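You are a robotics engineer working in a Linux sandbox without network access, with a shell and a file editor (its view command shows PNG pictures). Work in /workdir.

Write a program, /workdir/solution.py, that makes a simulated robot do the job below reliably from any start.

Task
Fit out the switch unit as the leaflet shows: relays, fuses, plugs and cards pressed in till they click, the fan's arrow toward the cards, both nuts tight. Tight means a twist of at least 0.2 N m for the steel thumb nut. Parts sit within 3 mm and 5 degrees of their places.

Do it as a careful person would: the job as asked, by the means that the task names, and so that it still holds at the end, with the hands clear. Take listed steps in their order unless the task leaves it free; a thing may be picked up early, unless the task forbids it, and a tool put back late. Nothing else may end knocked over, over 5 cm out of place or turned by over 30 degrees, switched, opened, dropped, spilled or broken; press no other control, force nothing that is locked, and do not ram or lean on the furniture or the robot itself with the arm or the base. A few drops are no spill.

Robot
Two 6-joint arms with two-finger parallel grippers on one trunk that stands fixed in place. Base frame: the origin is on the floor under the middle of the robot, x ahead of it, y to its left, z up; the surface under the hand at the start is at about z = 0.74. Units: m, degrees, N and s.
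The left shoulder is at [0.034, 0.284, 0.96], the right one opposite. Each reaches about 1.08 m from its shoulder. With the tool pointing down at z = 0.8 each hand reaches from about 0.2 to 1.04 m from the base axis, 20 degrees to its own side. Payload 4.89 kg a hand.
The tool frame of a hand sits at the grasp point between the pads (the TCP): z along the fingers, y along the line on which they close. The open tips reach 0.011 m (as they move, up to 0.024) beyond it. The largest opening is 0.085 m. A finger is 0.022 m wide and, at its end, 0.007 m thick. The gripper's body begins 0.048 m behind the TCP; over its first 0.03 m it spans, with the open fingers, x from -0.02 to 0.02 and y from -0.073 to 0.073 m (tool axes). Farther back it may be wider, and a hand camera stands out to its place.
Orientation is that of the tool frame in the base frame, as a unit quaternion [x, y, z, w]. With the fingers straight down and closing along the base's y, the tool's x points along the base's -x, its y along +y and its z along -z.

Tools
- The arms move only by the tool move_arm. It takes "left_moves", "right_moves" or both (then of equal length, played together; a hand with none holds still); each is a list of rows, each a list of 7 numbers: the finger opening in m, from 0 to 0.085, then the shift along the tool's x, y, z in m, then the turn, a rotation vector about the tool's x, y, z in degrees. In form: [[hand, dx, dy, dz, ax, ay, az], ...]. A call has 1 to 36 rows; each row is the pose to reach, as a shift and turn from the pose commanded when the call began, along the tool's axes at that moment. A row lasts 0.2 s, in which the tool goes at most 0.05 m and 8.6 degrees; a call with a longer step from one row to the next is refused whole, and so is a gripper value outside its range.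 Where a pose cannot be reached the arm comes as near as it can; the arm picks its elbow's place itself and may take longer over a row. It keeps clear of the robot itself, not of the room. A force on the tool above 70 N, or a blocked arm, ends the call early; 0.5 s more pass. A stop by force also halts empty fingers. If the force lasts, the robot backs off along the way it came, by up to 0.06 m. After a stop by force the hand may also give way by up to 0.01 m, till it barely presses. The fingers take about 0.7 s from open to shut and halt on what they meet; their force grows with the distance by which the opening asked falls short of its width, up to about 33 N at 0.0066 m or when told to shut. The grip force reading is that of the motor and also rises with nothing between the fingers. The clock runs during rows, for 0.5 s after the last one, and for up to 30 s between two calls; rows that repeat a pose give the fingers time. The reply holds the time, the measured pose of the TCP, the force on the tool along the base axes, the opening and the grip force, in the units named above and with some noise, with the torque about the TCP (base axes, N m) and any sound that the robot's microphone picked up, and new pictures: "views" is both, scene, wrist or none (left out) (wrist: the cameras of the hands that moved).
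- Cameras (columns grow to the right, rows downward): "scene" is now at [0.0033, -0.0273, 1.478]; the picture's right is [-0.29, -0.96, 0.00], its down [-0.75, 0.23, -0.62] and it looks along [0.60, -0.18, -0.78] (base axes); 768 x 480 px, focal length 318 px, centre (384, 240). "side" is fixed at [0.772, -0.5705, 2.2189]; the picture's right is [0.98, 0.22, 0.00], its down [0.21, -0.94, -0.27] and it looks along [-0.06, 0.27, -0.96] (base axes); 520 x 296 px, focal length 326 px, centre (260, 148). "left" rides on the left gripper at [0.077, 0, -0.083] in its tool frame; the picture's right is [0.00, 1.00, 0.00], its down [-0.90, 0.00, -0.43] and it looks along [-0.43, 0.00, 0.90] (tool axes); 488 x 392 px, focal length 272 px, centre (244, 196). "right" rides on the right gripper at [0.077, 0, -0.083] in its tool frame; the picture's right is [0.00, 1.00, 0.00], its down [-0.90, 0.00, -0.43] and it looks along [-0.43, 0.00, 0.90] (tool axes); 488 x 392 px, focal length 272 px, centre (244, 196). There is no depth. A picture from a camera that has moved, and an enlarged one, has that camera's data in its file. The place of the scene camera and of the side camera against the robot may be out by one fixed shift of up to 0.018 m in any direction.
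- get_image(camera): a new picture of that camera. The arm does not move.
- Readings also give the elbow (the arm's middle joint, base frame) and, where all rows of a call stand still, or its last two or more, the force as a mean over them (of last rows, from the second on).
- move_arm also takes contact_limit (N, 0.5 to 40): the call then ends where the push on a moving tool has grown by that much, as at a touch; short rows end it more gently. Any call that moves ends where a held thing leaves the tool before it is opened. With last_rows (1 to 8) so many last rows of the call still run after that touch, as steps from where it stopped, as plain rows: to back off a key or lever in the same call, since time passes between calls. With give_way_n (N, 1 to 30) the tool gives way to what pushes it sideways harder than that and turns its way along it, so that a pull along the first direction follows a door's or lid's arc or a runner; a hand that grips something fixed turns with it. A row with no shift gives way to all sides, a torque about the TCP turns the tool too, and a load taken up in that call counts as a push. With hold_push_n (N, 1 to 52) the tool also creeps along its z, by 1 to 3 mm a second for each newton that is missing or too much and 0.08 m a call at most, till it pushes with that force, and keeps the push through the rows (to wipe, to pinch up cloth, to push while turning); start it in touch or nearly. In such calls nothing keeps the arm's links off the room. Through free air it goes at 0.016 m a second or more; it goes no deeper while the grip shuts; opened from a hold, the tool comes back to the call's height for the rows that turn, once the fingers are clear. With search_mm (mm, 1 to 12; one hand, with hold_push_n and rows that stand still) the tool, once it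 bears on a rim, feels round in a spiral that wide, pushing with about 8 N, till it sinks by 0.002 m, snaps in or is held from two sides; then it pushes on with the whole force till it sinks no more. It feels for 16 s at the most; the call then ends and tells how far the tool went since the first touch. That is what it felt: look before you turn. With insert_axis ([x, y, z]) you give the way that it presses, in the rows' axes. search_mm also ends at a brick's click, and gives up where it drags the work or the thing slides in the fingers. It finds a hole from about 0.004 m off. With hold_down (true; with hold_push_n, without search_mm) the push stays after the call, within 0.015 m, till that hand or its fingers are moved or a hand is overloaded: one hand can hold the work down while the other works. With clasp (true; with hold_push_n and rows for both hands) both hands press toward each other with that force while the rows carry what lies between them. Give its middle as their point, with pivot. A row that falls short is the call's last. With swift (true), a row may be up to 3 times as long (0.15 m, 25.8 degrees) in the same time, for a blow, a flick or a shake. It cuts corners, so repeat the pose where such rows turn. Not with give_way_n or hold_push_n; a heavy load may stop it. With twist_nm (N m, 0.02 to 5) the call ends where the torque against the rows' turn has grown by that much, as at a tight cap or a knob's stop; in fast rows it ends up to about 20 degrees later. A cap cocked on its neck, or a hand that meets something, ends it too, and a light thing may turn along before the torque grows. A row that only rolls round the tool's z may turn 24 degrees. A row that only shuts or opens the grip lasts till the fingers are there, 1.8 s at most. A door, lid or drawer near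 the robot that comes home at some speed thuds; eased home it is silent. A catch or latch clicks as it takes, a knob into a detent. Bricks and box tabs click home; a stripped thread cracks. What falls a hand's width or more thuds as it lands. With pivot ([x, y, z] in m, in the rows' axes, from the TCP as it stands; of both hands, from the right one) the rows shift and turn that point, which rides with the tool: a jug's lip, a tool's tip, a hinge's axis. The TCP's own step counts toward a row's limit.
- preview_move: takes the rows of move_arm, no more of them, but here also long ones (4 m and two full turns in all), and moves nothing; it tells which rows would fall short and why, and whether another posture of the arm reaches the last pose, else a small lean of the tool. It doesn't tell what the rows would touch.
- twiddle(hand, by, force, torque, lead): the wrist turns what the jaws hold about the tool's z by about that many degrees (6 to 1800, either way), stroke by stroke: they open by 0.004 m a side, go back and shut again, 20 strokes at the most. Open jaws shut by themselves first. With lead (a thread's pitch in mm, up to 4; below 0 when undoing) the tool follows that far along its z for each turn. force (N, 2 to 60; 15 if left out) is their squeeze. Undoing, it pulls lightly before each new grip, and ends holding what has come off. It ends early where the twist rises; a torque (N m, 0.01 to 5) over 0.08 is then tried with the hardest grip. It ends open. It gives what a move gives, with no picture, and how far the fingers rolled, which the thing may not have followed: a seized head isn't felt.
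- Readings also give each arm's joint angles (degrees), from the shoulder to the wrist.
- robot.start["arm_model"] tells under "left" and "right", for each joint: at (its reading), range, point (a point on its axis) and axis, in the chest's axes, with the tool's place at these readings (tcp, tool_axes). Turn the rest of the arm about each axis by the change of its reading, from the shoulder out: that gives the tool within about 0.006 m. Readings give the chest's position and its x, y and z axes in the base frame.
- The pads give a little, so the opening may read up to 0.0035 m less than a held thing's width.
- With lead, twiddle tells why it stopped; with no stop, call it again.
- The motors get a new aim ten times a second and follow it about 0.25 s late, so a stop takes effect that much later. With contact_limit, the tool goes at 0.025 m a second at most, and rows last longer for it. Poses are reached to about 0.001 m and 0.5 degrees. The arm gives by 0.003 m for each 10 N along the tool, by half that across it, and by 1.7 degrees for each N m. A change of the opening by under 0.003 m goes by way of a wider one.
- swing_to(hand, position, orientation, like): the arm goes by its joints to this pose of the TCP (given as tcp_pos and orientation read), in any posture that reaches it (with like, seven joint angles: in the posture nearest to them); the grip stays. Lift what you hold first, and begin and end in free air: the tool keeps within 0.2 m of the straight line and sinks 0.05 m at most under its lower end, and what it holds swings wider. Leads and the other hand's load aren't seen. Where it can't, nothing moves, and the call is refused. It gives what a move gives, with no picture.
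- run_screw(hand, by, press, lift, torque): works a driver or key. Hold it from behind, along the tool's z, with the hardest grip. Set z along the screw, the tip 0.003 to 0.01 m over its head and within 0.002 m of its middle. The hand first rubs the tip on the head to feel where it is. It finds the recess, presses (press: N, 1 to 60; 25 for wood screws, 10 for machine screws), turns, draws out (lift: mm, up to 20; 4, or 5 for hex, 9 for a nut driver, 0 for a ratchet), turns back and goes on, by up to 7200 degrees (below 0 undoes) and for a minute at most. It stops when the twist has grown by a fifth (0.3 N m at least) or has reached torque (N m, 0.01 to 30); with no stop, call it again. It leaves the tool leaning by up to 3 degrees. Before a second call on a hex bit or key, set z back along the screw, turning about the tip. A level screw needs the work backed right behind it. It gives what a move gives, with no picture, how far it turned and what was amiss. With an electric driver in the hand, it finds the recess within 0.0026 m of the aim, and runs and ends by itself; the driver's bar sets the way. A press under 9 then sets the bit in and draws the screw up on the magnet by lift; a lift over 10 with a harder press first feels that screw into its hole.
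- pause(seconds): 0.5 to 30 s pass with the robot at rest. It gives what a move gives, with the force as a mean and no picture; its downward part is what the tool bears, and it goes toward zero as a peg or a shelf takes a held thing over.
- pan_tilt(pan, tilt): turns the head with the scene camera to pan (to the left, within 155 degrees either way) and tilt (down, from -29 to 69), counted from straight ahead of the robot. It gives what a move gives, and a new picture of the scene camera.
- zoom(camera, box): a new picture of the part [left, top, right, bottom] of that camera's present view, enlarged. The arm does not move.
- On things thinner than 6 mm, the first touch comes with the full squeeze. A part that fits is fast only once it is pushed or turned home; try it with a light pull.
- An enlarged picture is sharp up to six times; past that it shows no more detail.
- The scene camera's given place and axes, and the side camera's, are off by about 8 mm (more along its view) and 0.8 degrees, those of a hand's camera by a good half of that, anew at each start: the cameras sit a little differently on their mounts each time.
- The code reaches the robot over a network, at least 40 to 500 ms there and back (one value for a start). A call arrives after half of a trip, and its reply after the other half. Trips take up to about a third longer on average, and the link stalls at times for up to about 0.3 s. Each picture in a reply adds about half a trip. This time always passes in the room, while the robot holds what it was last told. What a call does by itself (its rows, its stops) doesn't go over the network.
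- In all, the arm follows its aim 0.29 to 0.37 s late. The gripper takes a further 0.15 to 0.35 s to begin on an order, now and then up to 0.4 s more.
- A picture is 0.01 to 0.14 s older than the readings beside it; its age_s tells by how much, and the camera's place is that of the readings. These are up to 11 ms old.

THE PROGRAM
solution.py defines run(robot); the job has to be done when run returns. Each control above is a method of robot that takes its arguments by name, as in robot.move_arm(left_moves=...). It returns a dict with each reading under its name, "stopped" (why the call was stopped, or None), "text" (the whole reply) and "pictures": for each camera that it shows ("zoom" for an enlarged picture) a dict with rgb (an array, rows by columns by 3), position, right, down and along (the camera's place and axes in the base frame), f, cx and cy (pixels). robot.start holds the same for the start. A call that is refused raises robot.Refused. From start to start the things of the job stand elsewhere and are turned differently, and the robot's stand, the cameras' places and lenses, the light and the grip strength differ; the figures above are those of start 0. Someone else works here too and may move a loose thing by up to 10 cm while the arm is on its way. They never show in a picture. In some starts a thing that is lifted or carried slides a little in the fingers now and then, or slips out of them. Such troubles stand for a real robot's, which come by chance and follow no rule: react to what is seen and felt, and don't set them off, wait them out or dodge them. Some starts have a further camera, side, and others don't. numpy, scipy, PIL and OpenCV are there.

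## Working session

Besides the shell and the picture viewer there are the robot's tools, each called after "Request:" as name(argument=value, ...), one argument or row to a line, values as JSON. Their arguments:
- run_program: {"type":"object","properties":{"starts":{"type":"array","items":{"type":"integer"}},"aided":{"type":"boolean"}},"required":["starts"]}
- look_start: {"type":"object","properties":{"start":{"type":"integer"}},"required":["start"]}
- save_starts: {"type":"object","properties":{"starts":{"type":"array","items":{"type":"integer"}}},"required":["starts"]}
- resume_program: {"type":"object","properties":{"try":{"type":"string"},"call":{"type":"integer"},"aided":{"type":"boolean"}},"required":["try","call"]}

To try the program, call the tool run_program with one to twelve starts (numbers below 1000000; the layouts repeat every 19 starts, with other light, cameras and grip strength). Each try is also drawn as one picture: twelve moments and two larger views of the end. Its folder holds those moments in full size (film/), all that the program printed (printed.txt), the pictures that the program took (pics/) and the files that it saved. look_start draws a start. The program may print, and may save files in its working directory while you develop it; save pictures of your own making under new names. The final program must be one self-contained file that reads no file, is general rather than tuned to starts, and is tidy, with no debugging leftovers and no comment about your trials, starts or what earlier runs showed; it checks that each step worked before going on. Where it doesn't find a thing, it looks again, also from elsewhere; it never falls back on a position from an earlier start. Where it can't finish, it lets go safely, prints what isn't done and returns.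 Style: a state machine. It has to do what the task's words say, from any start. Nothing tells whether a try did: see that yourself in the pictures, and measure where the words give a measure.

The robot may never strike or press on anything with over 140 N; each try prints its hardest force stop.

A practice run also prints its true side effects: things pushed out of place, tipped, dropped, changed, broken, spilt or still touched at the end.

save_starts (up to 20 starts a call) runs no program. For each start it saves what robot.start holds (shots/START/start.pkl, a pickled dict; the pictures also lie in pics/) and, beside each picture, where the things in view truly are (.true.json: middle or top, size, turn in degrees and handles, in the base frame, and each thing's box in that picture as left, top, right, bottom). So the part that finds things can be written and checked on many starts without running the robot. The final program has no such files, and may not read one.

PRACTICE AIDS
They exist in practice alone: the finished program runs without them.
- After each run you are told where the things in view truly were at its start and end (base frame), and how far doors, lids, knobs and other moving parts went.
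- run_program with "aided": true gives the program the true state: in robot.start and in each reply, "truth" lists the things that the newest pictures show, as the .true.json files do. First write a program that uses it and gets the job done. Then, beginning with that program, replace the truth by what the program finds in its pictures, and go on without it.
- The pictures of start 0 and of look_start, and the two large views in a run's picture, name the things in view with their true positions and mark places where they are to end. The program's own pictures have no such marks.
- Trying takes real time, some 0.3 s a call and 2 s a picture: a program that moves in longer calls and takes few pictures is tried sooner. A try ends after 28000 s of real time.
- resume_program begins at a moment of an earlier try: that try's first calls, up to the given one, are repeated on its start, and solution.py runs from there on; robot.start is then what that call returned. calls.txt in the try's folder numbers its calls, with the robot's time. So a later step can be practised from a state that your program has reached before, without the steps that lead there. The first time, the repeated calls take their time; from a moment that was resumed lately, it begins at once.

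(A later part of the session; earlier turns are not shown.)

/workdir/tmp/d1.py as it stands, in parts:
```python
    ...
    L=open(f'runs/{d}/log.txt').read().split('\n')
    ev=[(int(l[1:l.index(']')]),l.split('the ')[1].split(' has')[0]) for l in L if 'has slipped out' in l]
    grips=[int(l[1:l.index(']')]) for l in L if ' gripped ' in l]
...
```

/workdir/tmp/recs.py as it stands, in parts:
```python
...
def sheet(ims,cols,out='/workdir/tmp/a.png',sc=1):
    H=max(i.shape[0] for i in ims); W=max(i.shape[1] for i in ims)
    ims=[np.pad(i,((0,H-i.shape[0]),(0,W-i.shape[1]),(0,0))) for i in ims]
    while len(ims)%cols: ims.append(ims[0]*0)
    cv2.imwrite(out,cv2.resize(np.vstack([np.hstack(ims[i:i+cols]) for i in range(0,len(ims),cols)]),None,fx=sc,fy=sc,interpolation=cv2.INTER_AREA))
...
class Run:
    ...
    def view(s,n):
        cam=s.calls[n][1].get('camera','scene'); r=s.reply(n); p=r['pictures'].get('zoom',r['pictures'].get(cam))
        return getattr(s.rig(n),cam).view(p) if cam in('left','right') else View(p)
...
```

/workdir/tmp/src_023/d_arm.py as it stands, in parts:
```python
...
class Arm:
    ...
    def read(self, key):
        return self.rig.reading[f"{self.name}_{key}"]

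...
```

```bash
cd /workdir && cat src/i_scout.py src/b_models.py
```

```text
# ---------------------------------------------------------------- looking at the bench

class Scout:
    """Looks over the bench with the hand cameras and keeps the world up to date."""

    def __init__(self, pilot):
        self.pilot, self.world = pilot, pilot.world

    def sweep(self, distance, views=(), near=None, radius=np.inf):
        """Yield views till they and the given ones show each bit of the bench, within a radius of a point, twice."""
        world = self.world
        cells = plan_grid(world.bench @ shift(z=0.012), (BENCH_X[0], 0.62), BENCH_Y, 0.03).reshape(-1, 3)
        cells = cells[world.on_bench(cells)]
        if near is not None:
            cells = cells[length((cells - near)[:, :2]) < radius]
        cells[Obstacles([(UNIT, world.unit)]).nearest(cells) == 0, 2] += BOARD_HEIGHT
        need = np.where(apply(inverse(world.bench), cells)[:, 0] < 0.5, 2.0, 1.0)
        close = length(cells[:, None] - cells) < 0.4 * distance

        def covered(view):
            return (view.inside(view.project(cells), 15) & view.unhidden(cells, world.things())
                    & (length(cells - view.pose[:3, 3]) < 1.55 * distance))

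        def loss(arm, tools, cameras):
            local = apply(inverse(cameras), cells[need > 0])
            across, down = np.moveaxis(local[..., :2] / local[..., 2:], -1, 0)
            seen = (np.abs(across) < 0.8) & (down > -0.65) & (down < 0.15) & (length(local) < 1.55 * distance)
            gain = seen @ need[need > 0]
            return -6 * gain / max(gain.max(), 1)

        need = (need - sum(covered(view) for view in views)).clip(0)
        while (close @ need).max() > 0.25 * close.sum(1).max():
            wanted = close @ need
            here = self.pilot.active.pose[:3, 3] if self.pilot.active else cells.mean(0)
            target = np.argmax((wanted > 0.25 * close.sum(1).max()) * (wanted / wanted.max() - 3 * length(cells - here) + 9))
            try:
                view = self.pilot.look(cells[target], distance, loss).picture()
            except Setback:
                need[close[target]] = 0
                continue
            need = (need - np.maximum(covered(view), 0.5 * close[target])).clip(0)
            yield view

    def close_up(self, point, radius, without=None, unlike=()):
        """An enlarged, slanting view of what is round a point, from another side than the views that it is to be unlike."""
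        ways = [unit_vector(view.pose[:3, 3] - point) for view in unlike]

        def cost(arm, tools, cameras):
            return 8 * sum(ramp(angle_of(-cameras[:, :3, 2] @ way), 40, 15) for way in ways) + 2 * ramp(lean(cameras), 22, 0)

        return self.pilot.look(point, 0.14 + radius, cost, without=without).picture(point, 2.4 * radius + 0.03)

    def close_ups(self, point, radius, without=None):
        first = self.close_up(point, radius, without)
        return [first, self.close_up(point, radius, without, [first])]

    def take_in(self, views):
        """Find the missing pieces in the views, with a closer look at what is left unexplained."""
        for pieces, point in discover(self.world, views):
            radii = [piece.kind.shape.radius for piece in pieces if piece.missing]
            if radii:
                with contextlib.suppress(Setback):
                    discover(self.world, views + self.close_ups(point, max(radii) + 0.015))
                if any(piece.missing for piece in pieces):
                    self.world.decoys[pieces[0].kind.colour].append(point)

    def refresh(self, distance, near=None, radius=np.inf):
        """Look the bench over again, or a part of it, and take in what has changed."""
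        views = list(self.sweep(distance, near=near, radius=radius))
        forget_absent(self.world, views)
        self.take_in(views)

    def check_rack(self, piece):
        """Look closely at the rack, and for the piece in its slots."""
        world, rack = self.world, self.world.rack
        views = self.close_ups(rack.middle, RACK.shape.radius, rack)
        believed, piece.pose = piece.pose, None
        match = identify(world, RACK.colour, rack.middle, views, rack)
        log("inspect", rack, match)
        if match.kind is RACK and merit(match):
            rack.pose = match.pose
        read_rack(world, views, [piece])
        if piece.missing:
            piece.pose = believed

    def inspect(self, piece):
        """Settle from two close-ups what lies where the piece was seen, and just how. Returns them if it is the piece."""
        world, kind = self.world, piece.kind
        if kind is FILTER and world.at_rack(piece):
            self.check_rack(piece)
        point, views = piece.heart, self.close_ups(piece.middle, kind.shape.radius, piece)
        match = standing_filter(piece.pose, views, world, piece) if kind is FILTER and world.at_rack(piece) else Match()
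        if match.quality < 0.45:
            match = identify(world, kind.colour, point, views, piece)
        if not merit(match) and match.purity * match.quality > 0.07:
            views = [*views, self.close_up(piece.middle, kind.shape.radius, piece, views)]
            match = identify(world, kind.colour, point, views, piece)
        log("inspect", piece, match)
        if not merit(match):
            world.decoys[kind.colour].append(point)
            piece.lose(point)
            return None
        owner = piece if match.kind is kind else min(
            (other for other in world.pieces if other.kind is match.kind and other.place is None), key=lambda p: p.merit)
        piece.pose, piece.merit, piece.last_seen = owner.pose, 0.0, point
        owner.pose, owner.merit = match.pose, 1.0
        return views if owner is piece else None

    def standing(self, piece):
        """How far a fitted piece stands above its seat, and how far it is tipped; both infinite if it isn't in its place."""
        shape, things = piece.kind.shape, self.world.things(piece)
        views = [self.pilot.active.picture(piece.middle, 2.2 * shape.radius + 0.02)]
        starts = [shift(z=up * MM) for up in (0, 3, 7)] + [pose(way * 4 * MM) for way in (X, -X, Y, -Y)]
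        while True:
            views.append(self.close_up(piece.middle, shape.radius, piece, views))
            T, quality = max((fit_pose(shape, views, start @ piece.pose, (0.5, 0.5, 2, 2, 2, 1.5), (3 * MM, 1.5 * MM, MM), things)
                              for start in starts), key=lambda result: result[1])
            offset, tipped = apply(T, shape.middle) - piece.middle, gap_between(T, piece.pose)[1]
            there = quality > 0.25 and length(offset[:2]) < 2.5 * MM and tipped < 12
            log("standing", piece, offset, T, quality, views)
            if there and -2 * HOME < offset[2] < HOME and tipped < STRAIGHT or len(views) == 3:
                return (offset[2], tipped) if there else (np.inf, np.inf)


# ---------------------------------------------------------------- the unit, its bench and its parts
# Unit frame: the middle of the board's top face, x to the right, y to the rear. Part frames: the middle
# of the foot, with the unit's axes once the part is fitted. "dull" marks boxes with no edges to rely on.

BOARD_HEIGHT = 30.2 * MM
FRONT_ROW, REAR_ROW = -58.1, 43.1
RELAY_X = (-155.1, -117.1, -79.1, -41.0)
FUSE_X = (-3.9, 21.1, 46.1, 71.1)
PLUG_X = (103.3, 132.3, 161.3)
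PLUG_HALF_LENGTH = (22.75, 11.35, 15.1)
CARD_X = (-124.0, -90.0, -56.0, -22.0)
FAN_X, FILTER_X = 95.3, 145.3
POST_X, POST_Y, POST_TOP, STUD_TOP = (-161.0, 15.0), 72.1, 75.7, 94.0
RACK_SLOT_X, RACK_FLOOR = (-74.0, -37.0, 0.0, 37.0, 74.0), 4.0


def unit_boxes():
    boxes = [("grey", 179.9, 94.9, (-30.2, -2.3)), ("board", 175, 90, (-2.3, 0)),
             ("dull", 198, 11, (-30.2, -27)), ("dull", 193, 5, (-27, -24))]
    boxes += [("black", around(x, 12), around(FRONT_ROW, 15.45), (0, 13.6)) for x in RELAY_X]
    boxes += [("black", around(x, 6.45), around(FRONT_ROW, 16.95), (0, 15.6)) for x in FUSE_X]
    boxes += [("dull", around(x, 5), (12, 61), (0, 10.8)) for x in CARD_X]
    for x, half in zip(PLUG_X, PLUG_HALF_LENGTH):
        half += 1.3
        for s in (-1, 1):
            boxes += [("green", (x + s * 6.75, x + s * 4.4), around(FRONT_ROW, half), (0, 12.3)),
                      ("green", around(x, 4.4), (FRONT_ROW + s * half, FRONT_ROW + s * (half - 2.35)), (0, 12.3))]
    for s in (-1, 1):
        boxes += [("white", (-138, -8), (REAR_ROW + s * 34.25, REAR_ROW + s * 43.1), (0, 66.8)),
                  ("white", (75.3, 157.4), (REAR_ROW + s * 30.8, REAR_ROW + s * 36), (0, 33.5))]
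        boxes += [("white", span, (REAR_ROW + s * 26.1, REAR_ROW + s * 30.8), (0, 33.5))
                  for span in ((75.3, 82.3), (108.4, 140.7), (149.9, 157.4))]
    for x in POST_X:
        boxes += [("dull", around(x, 6), around(POST_Y, 6), (0, POST_TOP)),
                  ("dull", around(x, 3), around(POST_Y, 3), (POST_TOP, STUD_TOP))]
    return boxes


UNIT = Shape(unit_boxes(), spacing=3)

# The unit is bolted to its bench. Bench frame: the unit's, but at the height of the bench top.
BENCH = Shape([("dull", 900, (-700, 500), (-100, 0)), ("dull", 900, (335, 500), (0, 900))])
BENCH_X, BENCH_Y = (-0.495, 0.68), (-0.46, 0.335)

# The leaflet leans back on its stand, somewhere behind the unit. Its drawings, as x and z ranges.
LEAFLET = Shape([("print", 218, (-2, 8), (0, 305)), ("print", 200, (8, 130), (0, 280))])
LEAFLET_LEAN = turn(X, -30)
DRAWINGS = [((-192, -108), (205, 245)), ((-198, -30), (282, 296)), ((-75, 180), (192, 245)), ((-180, -28), (100, 132)),
            ((18, 92), (110, 138)), ((122, 195), (110, 138)), ((-150, -45), (22, 68)), ((42, 172), (12, 80))]


class Kind:
    """A sort of part.

    colour: the one it is spotted by (heart: its middle). faces: pairs of faces that the pads may close on, each as
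    (axis of closing, the box between them); grips aim at the first three. rests: the directions that may point up as it
    lies; it may be put down on the first `steady` of them. twins: the turns that leave it the same. guises: those that
    leave it the same but for a small mark.
    """

    def __init__(self, name, shape, colour, faces, rests, steady, twins=(), guises=()):
        self.name, self.shape, self.colour, self.steady = name, shape, colour, steady
        self.faces = [("xyz".index(axis), *spans(box)) for axis, *box in faces]
        self.twins, self.guises = (pose(shape.middle) @ np.array([np.eye(4), *turns]) @ pose(-shape.middle)
                                   for turns in (twins, guises))
        self.heart = shape.corners[shape.colours[:-1] == colour].mean((0, 1))
        turns = [levelled(up) @ pose(-shape.middle) for up in rests]
        self.rests = np.array([shift(z=-apply(T, shape.points)[:, 2].min()) @ T for T in turns])

    def off_rest(self, T):
        """The angle (degrees) by which the part at a pose is tipped from the nearest of its rests."""
        return angle_of((T[..., 2, :3] @ (self.rests[:, None] @ self.twins)[..., 2, :3].reshape(-1, 3).T).max(-1))


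HALF_TURN = (turn(Z, 180),)
KIT_TRAY = Kind("kit tray", Shape([("black", 90.1, 88.1, (0, 16.2))], spacing=4), "black", [], [Z], 0, HALF_TURN)
RACK = Kind("card rack", Shape([("black", 92.2, 46.1, (0, 26))], spacing=3), "black", [], [Z], 0, HALF_TURN)


def relay(colour):
    shape = Shape([("dull", 7.5, 9.6, (0, 9)), ("black", 10.7, 13.95, (9, 13.2)),
                   (colour, 10.65, 13.85, (13.2, 43.6)), ("white", 5.5, (-12.4, -5.5), (43.6, 46.7))])
    faces = [(axis, 10.7, 13.9, (10, 43.6)) for axis in "yx"] + [("z", 6, (-12, 9), (0, 46.7))]
    return Kind(colour + " relay", shape, colour, faces, [Z, X, -X, Y, -Y], 3, guises=HALF_TURN)


def fuse(colour):
    shape = Shape([("grey", 0.5, around(s * 8.1, 4), (0, 12.3)) for s in (-1, 1)]
                  + [(colour, 3.5, 14, (12.3, 30.1)), (colour, 4.35, 14.4, (30.1, 32.9))], spacing=1.2)
    faces = [("y", 3.8, 14.3, (12.3, 32.9)), ("x", 4.2, 14, (20, 32.9)), ("z", 3, 12, (0, 32.9)),
             ("z", 3.5, 14, (12.3, 32.9))]
    return Kind(colour + " fuse", shape, colour, faces, [(1, 0, 0.04), -Z, Y, Z], 1, HALF_TURN)


def plug(size, half, wire):
    shape = Shape([("green", 3.9, half - 1.4, (0, 9)), ("green", 6.9, half, (9, 27.3)),
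                   (wire, 1.3, half - 4, (34, 36.7))]
                  + [(wire, 1.3, around(s * (half - 3.8), 1.3), (27.3, 34)) for s in (-1, 1)])
    faces = [(axis, 6.9, half, (9, 27.3)) for axis in "yx"]
    return Kind(size + " plug", shape, "green", faces, [Z, X, Y], 2, HALF_TURN)


def card(colour):
    shape = Shape([("board", 0.8, 38.1, (8.5, 70.9)), ("board", 0.8, (-29, 16), (0, 8.5)), (colour, 9.1, 40, (70.9, 73.8)),
                   (colour, 5.8, (-38, 3.8), (73.8, 90.8))], spacing=2)
    faces = [("x", 5.9, (-24, 3.8), (73.8, 90.8)), ("y", 5.8, (-38, 3.8), (73.8, 90.8))]
    kind = Kind(colour + " card", shape, colour, faces, [(1, 0, 0.117), (-1, 0, 0.117), Z], 2, guises=HALF_TURN)
    kind.rests[2, 2, 3] += RACK_FLOOR * MM
    return kind


RELAYS = [relay("orange"), relay("blue")] * 2
FUSES = [fuse(colour) for colour in ("orange", "red", "yellow", "blue")]
PLUGS = [plug(*row) for row in zip(("long", "short", "medium"), PLUG_HALF_LENGTH, ("red", "white", "black"))]
CARDS = [card(colour) for colour in ("red", "white", "yellow", "purple")]
FAN = Kind("fan", Shape([("black", 12.45, 29.9, (0, 59.9)), ("yellow", (0, 11), 7, (59.9, 60)),
                         ("yellow", (-4, 0), 13, (59.9, 60)), ("yellow", (-9, -4), 6, (59.9, 60))], spacing=2.5),
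           "black", [(axis, 12.45, 29.9, (0, 60)) for axis in "xyz"], [Z, X, -X, Y, -Y, -Z], 6,
           guises=[turn(X, roll) @ turn(Z, flip) for roll in (0, 90, 180, 270) for flip in (0, 180)][1:])
FILTER = Kind("filter", Shape([("grey", 4, 30, (0, 60))], spacing=2),
              "grey", [(axis, 4, 30, (0, 60)) for axis in "xyz"], [X, -X, Z], 3)
BAR = Kind("bar", Shape([("blue", 99.2, 8.9, (0, 10))], spacing=2, grain=3.5),
           "blue", [(axis, 20, 8.9, (0, 10)) for axis in "yz"], [Z, Y], 1, [turn(axis, 180) for axis in (Z, X, Y)])
NUT = Kind("nut", RoundShape([("steel", 12.7, (5, 16)), ("dull", 7.8, (0, 5)), ("black", 3.3, (-0.1, 16.1))]),
           "steel", [("y", 8, 13, (5, 16))], [Z, X, -Z, (0.68, 0, 0.73)], 2, turn(Z, np.arange(30, 360, 30.0)))

# A part is home when it stands less than this above its seat, and straight when tipped by less than this (degrees).
HOME, STRAIGHT = 1.2 * MM, 2.8
# A place: its part's pose in the unit frame, how far above that the part first meets it, and if it clicks.
Place = collections.namedtuple("Place", "name kind seat depth clicks")


def place(name, kind, x, y, foot, mouth, clicks=False):
    return Place(name, kind, shift(x * MM, y * MM, foot * MM), (mouth - foot) * MM, clicks)


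LEAFLET_STEPS = (
    [place(f"relay K{i + 1}", RELAYS[i], x, FRONT_ROW, 4.8, 13.6, True) for i, x in enumerate(RELAY_X)]
    + [place(f"fuse F{i + 1}", FUSES[i], x, FRONT_ROW, 3.3, 15.6, True) for i, x in enumerate(FUSE_X)]
    + [place(f"plug X{i + 1}", PLUGS[i], x, FRONT_ROW, 3.5, 12.3, True) for i, x in enumerate(PLUG_X)]
    + [place(f"card in slot {i + 1}", CARDS[i], x, REAR_ROW, 2.4, 58.3, True) for i, x in enumerate(CARD_X)]
    + [place("filter", FILTER, FILTER_X, REAR_ROW, 1.7, 33.5), place("fan", FAN, FAN_X, REAR_ROW, 1.7, 33.5),
       place("bar", BAR, sum(POST_X) / 2, POST_Y, POST_TOP, STUD_TOP)]
    + [place(f"{side} nut", NUT, x, POST_Y, POST_TOP + 10, STUD_TOP) for side, x in zip(("left", "right"), POST_X)])
```

```bash
cd /workdir && export OMP_NUM_THREADS=1 OPENBLAS_NUM_THREADS=1; python3 - <<'E'
exec(open('tmp/recs.py').read())
ims=[]
for run,ns in (('024_start2',(405,407)),('024_start3',(720,722)),('024_start4',(762,764)),('024_start6',(798,800))):
    R=Run(run)
    for n in ns:
        ims.append(R.view(n).rgb[:,:,::-1].copy())
sheet(ims,4,sc=0.8)
E
```

```text
(no output)
```

View /workdir/tmp/a.png

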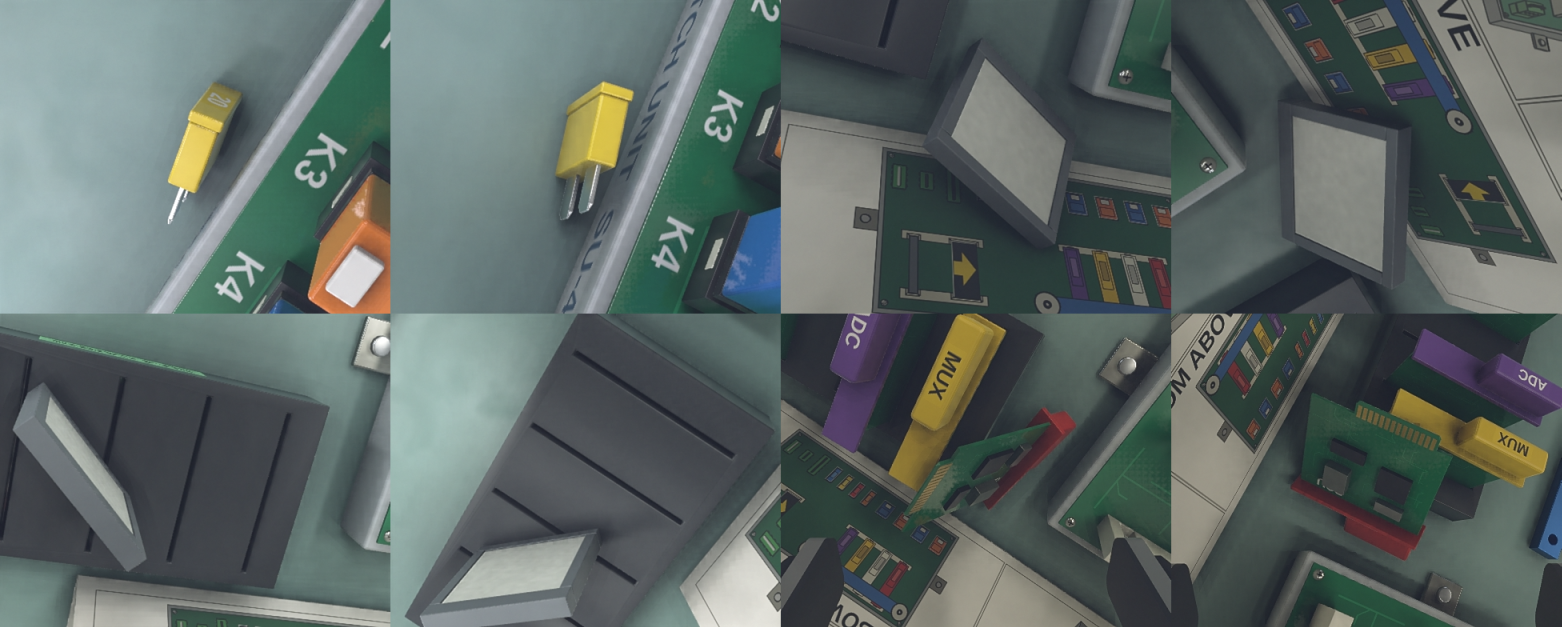

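```bash
cd /workdir && export OMP_NUM_THREADS=1 OPENBLAS_NUM_THREADS=1; cat tmp/d1.py; ls runs | sed 's/_start.*//' | sort | uniq -c | tr '\n' ' '; echo; for b in 010 011 012 013 014 015 016 017 018; do for d in runs/${b}_start*; do [ -f $d/log.txt ] && grep -H "slipped out" $d/log.txt | sed 's/runs.//; s/.log.txt//; s/SETBACK the //; s/has slipped out//' | tr '\n' ';'; done; echo; done; df -h /workdir | tail -1
```

```text
exec(open('/workdir/tmp/recs.py').read())
for d in sys.argv[1:]:
    L=open(f'runs/{d}/log.txt').read().split('\n')
    ev=[(int(l[1:l.index(']')]),l.split('the ')[1].split(' has')[0]) for l in L if 'has slipped out' in l]
    grips=[int(l[1:l.index(']')]) for l in L if ' gripped ' in l]
    if not ev: print(d,'none',len(grips)); continue
    R=Run(d)
    for n,name in ev:
        g=max(x for x in grips if x<=n); k=R.calls[n][1]; arm='left' if 'left_moves' in k else 'right'
        W=R.world(n); r=R.calls[n][2]; r0=R.calls[g][2]
        if 'left_tcp_pos' not in r: continue
        p,p0=(apply(inverse(W.bench),np.array(x[arm+'_tcp_pos'])) for x in (r,r0))
        print(d,n,name,'pick#',grips.index(g)+1,'calls after grip',n-g,'dt %.1f'%(r['time_s']-r0['time_s']),'from',np.round(p0*1000),'at',np.round(p*1000),'rows',len(k.get(arm+'_moves',[])),(r['stopped'] or '')[:18],r.get('heard'))
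      1 002       8 003       1 004       1 005       1 006       1 007       1 008       1 009       1 010      12 011      12 012       4 013      12 014       6 015      12 016       8 017      10 018       4 019       4 020       6 021       6 022       4 023       4 024 






016_start15:[403] medium plug ;016_start49:[113] orange relay ;016_start49:[260] red fuse ;016_start50:[161] blue relay ;016_start57:[385] medium plug ;

018_start58:[379] blue fuse ;018_start58:[792] nut ;018_start67:[381] medium plug ;018_start67:[619] nut ;018_start68:[394] medium plug ;018_start70:[428] medium plug ;018_start70:[688] nut ;
/dev/vda        252G  8.2G   74G  10% /
```

```bash
cd /workdir && export OMP_NUM_THREADS=1 OPENBLAS_NUM_THREADS=1; python3 tmp/d1.py $(ls runs | grep -E '^(016|017|018)_') 2>&1 | cut -c1-200
```

```text
016_start14 none 24
016_start15 403 medium plug pick# 15 calls after grip 3 dt 4.9 from [-160.  185.   39.] at [ 10.  57. 208.] rows 21 stopped in row 12  thud
016_start32 none 27
016_start35 none 26
016_start36 none 24
016_start37 none 36
016_start39 none 24
016_start49 113 orange relay pick# 3 calls after grip 3 dt 5.0 from [-450.  -74.   47.] at [-150.  -62.  158.] rows 16 stopped in row 12  thud
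016_start49 260 red fuse pick# 8 calls after grip 3 dt 4.9 from [-211.   17.   31.] at [-181.  -35.  139.] rows 24 stopped in row 8 ( None
016_start5 none 35
016_start50 161 blue relay pick# 5 calls after grip 3 dt 4.9 from [  49. -219.   40.] at [   7. -144.  121.] rows 17 stopped in row 10  thud
016_start57 385 medium plug pick# 15 calls after grip 3 dt 5.1 from [-197. -142.   39.] at [  1. -96. 147.] rows 18 stopped in row 11  thud
016_start9 none 24
017_start15 none 8
017_start37 none 10
017_start39 none 6
017_start49 none 7
017_start5 none 6
017_start50 none 7
017_start57 none 7
017_start9 none 6
018_start58 379 blue fuse pick# 12 calls after grip 3 dt 7.9 from [-444.   -2.   24.] at [  51. -316.  110.] rows 26 stopped in row 23  None
018_start58 792 nut pick# 28 calls after grip 3 dt 5.3 from [ 305. -167.   29.] at [ 226. -101.  200.] rows 36 stopped in row 14  thud
018_start62 none 22
018_start65 none 24
018_start67 381 medium plug pick# 14 calls after grip 3 dt 5.1 from [-175. -151.   40.] at [ -73. -123.  150.] rows 29 stopped in row 12  thud
018_start67 619 nut pick# 23 calls after grip 1 dt 1.5 from [231. -36.  29.] at [232. -37.  79.] rows 4  None
018_start68 394 medium plug pick# 14 calls after grip 3 dt 4.9 from [-360. -203.   39.] at [-186. -152.  149.] rows 24 stopped in row 11  thud
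018_start69 none 8
018_start70 428 medium plug pick# 17 calls after grip 3 dt 10.7 from [-235.  -16.   31.] at [ -30. -231.   55.] rows 29 stopped in row 29  thud
018_start70 688 nut pick# 27 calls after grip 3 dt 5.0 from [ 146. -179.   29.] at [ 130. -169.  200.] rows 36 stopped in row 8 ( None
018_start71 none 23
018_start74 none 25
018_start75 none 25
```

```bash
cd /workdir && grep -v "shown\|found" runs/024_start6/log.txt | awk -F'[][]' '$2>=330 && $2<=560' | cut -c1-170 | head -120
```

```text
[332] INSPECT fuse F3 yellow fuse t=637.6 cpu=82 mem=322
[336]   seen yellow fuse p0.84 q0.58 off 0 at [ 40.7 -220.3  4.2] E[-0.4 -0.5 0.3] tilt 88/88 yaw -90/90
[336]   plan yellow fuse 6.4 right lean 43 w 29+16 skew 0 
[338]   hover q0.71 p0.97 d[0.6 0.0 0.0]
[342]   gripped w 28.8 F[-0.3, 0.9, -0.2] held-plan [1.4 0.0 0.1]
[344]   measure SLID (same q0.54) q0.50 [ 0.8 -0.3 -0.9][ 0.1 1.5 -0.1] now E[ 0.4 0.1 -0.9] tilt 89/89 yaw -58/83
[345] DROPPED yellow fuse [ 41.6 -125.6 114.4]
[346] SETBACK the yellow fuse has slipped out
[346] RECOVER fuse F3 yellow fuse t=661.0 cpu=84 mem=322
[348] SEARCH fuse F3 yellow fuse t=664.1 cpu=84 mem=322
[354] INSPECT fuse F3 yellow fuse t=671.0 cpu=85 mem=322
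[358]   seen yellow fuse p0.86 q0.58 off 0 at [ -28.8 -151.8  4.2] E[-0.1 -0.3 0.3] tilt 88/88 yaw 92/92
[358]   plan yellow fuse 7.9 right lean 43 w 29+5 skew 0 
[360]   hover q0.57 p0.86 d[ 0.1 -0.4 0.0]
[364]   gripped w 28.9 F[0.9, 0.1, 0.0] held-plan [-0.4 0.0 -0.0]
[366]   measure q0.59 [-0.6 -0.1 -0.2][ 0.0 -2.0 -0.1] now E[-0.8 -0.3 -1.1] tilt 90/88 yaw 69/86
[368]   measure q0.69 [2.0 0.1 0.9][ 0.1 7.3 -0.0] now E[1.8 0.2 0.1] tilt 7/2 yaw -90/-90
[372]   lined up [-0.1 -0.3 17.6][ 0.2 0.2 -0.1] F[0.0, 0.0, 0.0] w 28.9 t=704.4
[373]   lowered [-0.5 1.1 12.6][ 0.2 0.2 -0.1] F[1.0, 0.4, 1.3] w 28.9 t=706.2
[374]   pushed [-0.7 0.5 12.8][ 0.5 0.4 -0.2] F[1.0, -0.1, 2.7] w 28.9 t=708.7
[375]   searched [2.0 2.9 1.0][-0.0 0.5 0.5] F[0.1, -0.3, 2.1] w 28.9 t=716.5
[377]   pressed [ 2.7 5.2 -3.8][0.4 1.6 0.6] F[-0.7, -0.8, 23.5] w 28.9 t=721.0
[378]   relaxed [ 3.2 5.4 -3.7][0.3 1.2 0.5] F[-0.3, 1.5, 14.8] w 28.9 t=722.4
[381]   measure q0.60 [ 0.4 0.1 -0.2][-0.1 -0.6 0.1] now E[ 0.0 -0.1 4.6] tilt 1/11 yaw -90/-90
[385]   lined up [ 0.6 -0.4 18.1][0.1 0.2 0.2] F[0.3, -0.4, 0.1] w 28.9 t=731.6
[386]   lowered [ 2.2 0.3 -0.9][0.1 0.0 0.2] F[-0.1, -5.3, 1.4] w 28.9 t=734.0
[387]   pressed [ 2.2 0.6 -3.3][0.4 0.9 0.4] F[-1.0, -5.8, 21.2] w 28.9 t=736.9
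[388]   relaxed [ 2.6 0.1 -3.2][0.4 0.6 0.3] F[1.7, -0.5, 9.0] w 28.9 t=738.3
[391]   measure SLID (same q0.49) q0.68 [ 0.3 0.0 -0.1][ 0.1 1.0 -0.1] now E[0.3 0.3 4.7] tilt 1/10 yaw -90/-89
[395]   lined up [ 0.3 -0.6 17.5][ 0.1 -0.3 0.3] F[0.2, 0.5, 0.4] w 28.9 t=747.5
[396]   lowered [ 2.0 0.1 -1.1][ 0.1 -0.5 0.3] F[0.9, -4.2, 1.7] w 28.9 t=749.9
[397]   pressed [ 2.4 1.1 -3.2][ 0.3 0.4 -0.2] F[-2.3, -6.1, 23.3] w 28.9 t=752.8
[398]   relaxed [ 3.0 0.7 -3.0][ 0.2 0.3 -0.2] F[1.6, 1.0, 10.5] w 28.9 t=754.2
[399] SETBACK the yellow fuse won't go in
[399] RECOVER fuse F3 yellow fuse t=755.7 cpu=89 mem=322
[404] INSPECT fuse F3 yellow fuse t=769.8 cpu=90 mem=322
[408]   seen yellow fuse p0.80 q0.46 off 0 at [ 53.2 -232.4  4.2] E[ 0.4 -1.1 0.3] tilt 88/88 yaw 0/0
[408]   plan yellow fuse 6.5 right lean 43 w 29+16 skew 0 
[410]   hover q0.66 p0.82 d[-0.3 0.6 0.0]
[414]   gripped w 28.6 F[0.4, 0.1, -0.6] held-plan [0.2 0.0 0.7]
[416]   measure SLID (same q0.59) q0.66 [ 1.1 -0.1 0.9][-0.0 5.9 -0.0] now E[1.6 0.2 0.6] tilt 82/89 yaw -1/-11
[418]   measure SLID (same q0.45) q0.67 [ 0.1 -0.1 0.1][-0.1 -0.0 0.1] now E[ 1.2 -0.1 0.7] tilt 0/7 yaw -90/-90
[422]   lined up [-0.7 -0.0 17.5][ 0.1 0.3 -0.1] F[0.4, 0.3, -0.2] w 28.6 t=800.6
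[423]   lowered [-0.9 0.3 12.3][ 0.1 0.3 -0.1] F[0.1, -0.8, 1.6] w 28.6 t=802.3
[424]   pushed [-0.7 0.1 12.3][ 0.3 0.6 -0.1] F[0.6, 0.3, 1.4] w 28.6 t=804.6
[425]   searched [2.4 3.0 0.4][0.0 0.9 0.5] F[0.2, 0.6, 2.7] w 28.6 t=812.0
[427]   pressed [ 2.2 5.4 -3.7][0.4 2.1 0.5] F[-1.9, -2.1, 21.4] w 28.6 t=816.5
[428]   relaxed [ 2.6 4.9 -3.5][0.5 1.6 0.4] F[2.3, 2.1, 11.0] w 28.6 t=817.8
[431]   measure q0.62 [ 0.4 0.3 -0.5][ 0.1 -0.9 -0.0] now E[ 0.7 -0.1 4.1] tilt 1/12 yaw -90/-90
[433]   lined up [-0.1 0.1 17.3][-0.0 0.1 0.0] F[0.1, -0.2, -0.6] w 28.6 t=824.3
[434]   lowered [-0.0 -0.5 8.5][0.2 0.1 0.0] F[-0.4, -0.1, 2.7] w 28.6 t=826.3
[435]   pressed [ 1.7 0.1 -4.2][0.3 0.7 0.2] F[-1.4, -5.0, 16.1] w 28.6 t=830.9
[436]   relaxed [ 1.9 -0.6 -4.2][0.3 0.4 0.0] F[2.6, 0.4, 8.2] w 28.6 t=832.2
[439]   measure SLID (same q0.53) q0.66 [ 0.6 -0.0 0.1][ 0.1 1.0 -0.1] now E[ 1.1 -0.3 5.8] tilt 1/14 yaw -90/-90
[443]   lined up [-0.6 -0.5 16.9][0.1 0.0 0.2] F[0.1, -0.1, -0.1] w 28.6 t=841.4
[444]   lowered [ 0.8 -0.4 -1.9][ 0.2 -0.1 0.2] F[0.7, -1.7, 1.6] w 28.6 t=843.8
[445]   pressed [ 1.2 0.6 -4.0][0.3 0.7 0.3] F[-1.6, -4.7, 18.2] w 28.6 t=846.6
[446]   relaxed [ 1.7 0.1 -3.8][0.3 0.5 0.4] F[1.4, 0.5, 7.2] w 28.6 t=847.9
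[447] SETBACK the yellow fuse won't go in
[447] RECOVER fuse F3 yellow fuse t=849.5 cpu=93 mem=322
[452] INSPECT fuse F3 yellow fuse t=863.5 cpu=94 mem=322
[456]   seen yellow fuse p0.76 q0.56 off 0 at [ 48.4 -232.2  4.2] E[-0.4 -0.3 0.3] tilt 88/88 yaw 0/0
[456]   plan yellow fuse 6.5 right lean 43 w 29+16 skew 0 
[458]   hover q0.65 p0.84 d[ 0.1 -0.2 0.0]
[462]   gripped w 28.8 F[1.2, 0.0, 0.7] held-plan [-0.6 0.0 0.6]
[464]   measure SLID (same q0.59) q0.68 [ 1.4 -0.1 0.7][-0.1 6.1 0.0] now E[2.0 0.3 0.5] tilt 82/89 yaw 1/-1
[466]   measure q0.61 [ 0.0 -0.1 -0.0][-0.1 -0.6 0.0] now E[ 1.7 -0.2 0.6] tilt 1/7 yaw -90/-90
[469]   lined up [ 0.1 -0.1 17.7][-0.2 -0.1 0.2] F[-0.4, 0.1, -0.7] w 28.8 t=892.9
[470]   lowered [ 0.1 0.3 12.8][-0.2 0.1 0.2] F[-0.2, 0.1, 1.3] w 28.8 t=894.6
[471]   pushed [-0.2 0.7 12.7][0.0 0.4 0.3] F[-0.1, 0.9, 1.9] w 28.8 t=896.9
[472]   searched [2.2 3.8 1.0][0.3 0.5 0.4] F[-0.3, -1.1, 1.4] w 28.8 t=904.7
[474]   pressed [ 2.6 5.2 -3.9][0.6 1.7 0.4] F[-2.6, -2.7, 24.2] w 28.8 t=909.0
[475]   relaxed [ 3.0 4.9 -3.8][0.6 1.2 0.3] F[4.0, 2.7, 11.9] w 28.8 t=910.4
[478]   measure SLID (same q0.46) q0.64 [ 0.6 0.2 -0.4][ 0.1 0.4 -0.1] now E[0.1 0.8 5.2] tilt 0/10 yaw -90/-90
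[482]   lined up [-0.5 -0.0 17.3][-0.2 0.3 -0.1] F[-0.3, 0.3, -1.4] w 28.8 t=919.6
[483]   lowered [-0.5 -0.5 8.5][-0.2 0.3 -0.1] F[-0.4, 0.4, 0.6] w 28.8 t=921.6
[484]   pressed [-0.6 -0.6 -8.0][-0.0 0.5 0.1] F[-2.5, 1.4, 11.6] w 27.9 t=926.2
[485]   relaxed [-0.5 -0.5 -8.0][-0.1 0.4 0.1] F[-1.7, 0.6, 6.0] w 27.9 t=927.5
[488]   measure SLID (same q0.11) q0.59 [ 1.3 0.5 10.0][0.1 3.3 0.0] now E?
[492]   lined up [-0.7 -0.2 17.2][-0.0 0.1 0.0] F[0.0, 0.8, -0.4] w 27.9 t=936.7
[493]   lowered [-0.7 -1.8 -1.6][-0.0 0.1 0.0] F[0.0, 0.3, 0.8] w 27.9 t=939.1
[494]   pressed [ -0.5 -1.0 -10.6][-0.0 0.3 0.0] F[-0.3, -0.2, 3.1] w 27.9 t=941.8
[495]   relaxed [ -0.4 -1.0 -10.7][-0.0 0.1 0.0] F[1.0, 0.1, 0.0] w 27.9 t=943.2
[496] SETBACK the yellow fuse won't go in
[496] RECOVER fuse F3 yellow fuse t=944.8 cpu=97 mem=322
[499]   ! move_arm right hand out of reach, approached as far as the arm can: row 11 (row 11: the arm would meet the robot's body; short by 0.004 m and 0.0 degrees)
[501] INSPECT fuse F3 yellow fuse t=959.0 cpu=98 mem=322
[505]   seen yellow fuse p0.44 q0.35 off 0 at [ 51.5 -238.0  4.2] E[-13.0 -0.5  0.3] tilt 88/88 yaw -180/0
[505]   plan yellow fuse 6.4 right lean 43 w 29+16 skew 0 
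[507]   hover q0.41 p0.48 d[ 0.7 -0.4 0.0]
[511]   gripped w 27.9 F[-0.1, 0.0, -0.9] held-plan [-0.7 0.0 -1.4]
[513]   measure q0.32 [ 0.2 -0.2 -0.2][ 0.1 -0.0 -0.1] now E[9.3 0.2 7.2] tilt 88/88 yaw 173/-11
[515]   measure q0.28 [-0.3 0.4 0.1][-0.1 0.2 0.1] now E[8.9 0.8 7.0] tilt 0/176 yaw -90/-89
[519]   lined up [ 0.1 -0.0 17.0][-0.1 -0.1 0.1] F[0.0, 0.6, 0.1] w 27.9 t=989.3
[520]   lowered [-0.3 0.3 0.3][-0.1 0.2 0.1] F[-0.6, -0.6, 4.8] w 27.9 t=991.7
[521]   pressed [-0.3 1.4 -4.2][0.2 1.2 0.4] F[-3.8, 1.2, 23.4] w 27.9 t=994.8
[522]   relaxed [ 0.4 1.3 -4.1][0.4 0.6 0.0] F[1.6, 1.1, 11.4] w 27.9 t=996.2
[525]   measure SLID (same q0.12) q0.15 [14.9 -0.1 14.1][ 0.0 -0.6 -0.0] now E?
[529]   lined up [ 0.7 0.3 16.2][0.0 0.0 0.1] F[0.8, -0.2, 0.7] w 27.9 t=1005.4
[530]   lowered [ 0.6 -0.3 -1.6][0.0 0.0 0.1] F[1.2, -0.2, -0.4] w 27.9 t=1007.8
[531]   pressed [ 0.7 -0.3 -12.4][0.0 0.0 0.1] F[1.1, -0.3, 0.0] w 27.9 t=1010.5
[532]   relaxed [ 0.7 -0.3 -12.4][0.0 0.0 0.1] F[-0.8, 0.0, -1.1] w 27.9 t=1011.9
[535]   measure q0.26 [-13.9 -0.6 -13.7][-0.0 0.4 -0.0] now E[12.2 -0.2 11.5] tilt 0/179 yaw -90/-90
[539]   lined up [-0.5 -0.4 17.9][-0.1 -0.0 -0.2] F[0.0, 0.3, -0.2] w 27.9 t=1021.1
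[540]   lowered [ 0.4 0.8 -3.2][-0.0 0.0 -0.3] F[-0.1, -0.1, -0.4] w 27.9 t=1023.5
[541]   pressed [ 0.0 1.8 -5.2][ 0.3 0.9 -0.2] F[-0.7, -0.5, 13.4] w 27.9 t=1026.0
[542]   relaxed [ 0.7 1.5 -5.1][ 0.2 0.5 -0.3] F[1.5, 1.4, 6.7] w 27.9 t=1027.4
[543] SETBACK the yellow fuse won't go in
[543] RECOVER fuse F3 yellow fuse t=1029.0 cpu=101 mem=322
[548] INSPECT fuse F3 yellow fuse t=1042.5 cpu=102 mem=322
[552]   seen yellow fuse p0.83 q0.58 off 0 at [ 42.7 -221.5  4.2] E[0.4 0.3 0.3] tilt 88/88 yaw 90/90
[552]   plan yellow fuse 6.6 right lean 43 w 29+16 skew 0 
[554]   hover q0.58 p0.85 d[ 0.1 -0.4 0.0]
[558]   gripped w 28.7 F[-0.3, -0.3, 0.2] held-plan [0.6 0.0 0.3]
[560]   measure q0.56 [-0.7 -0.1 -0.3][-0.0 -1.9 0.0] now E[ 0.0 -0.0 -1.1] tilt 90/89 yaw 65/81
```

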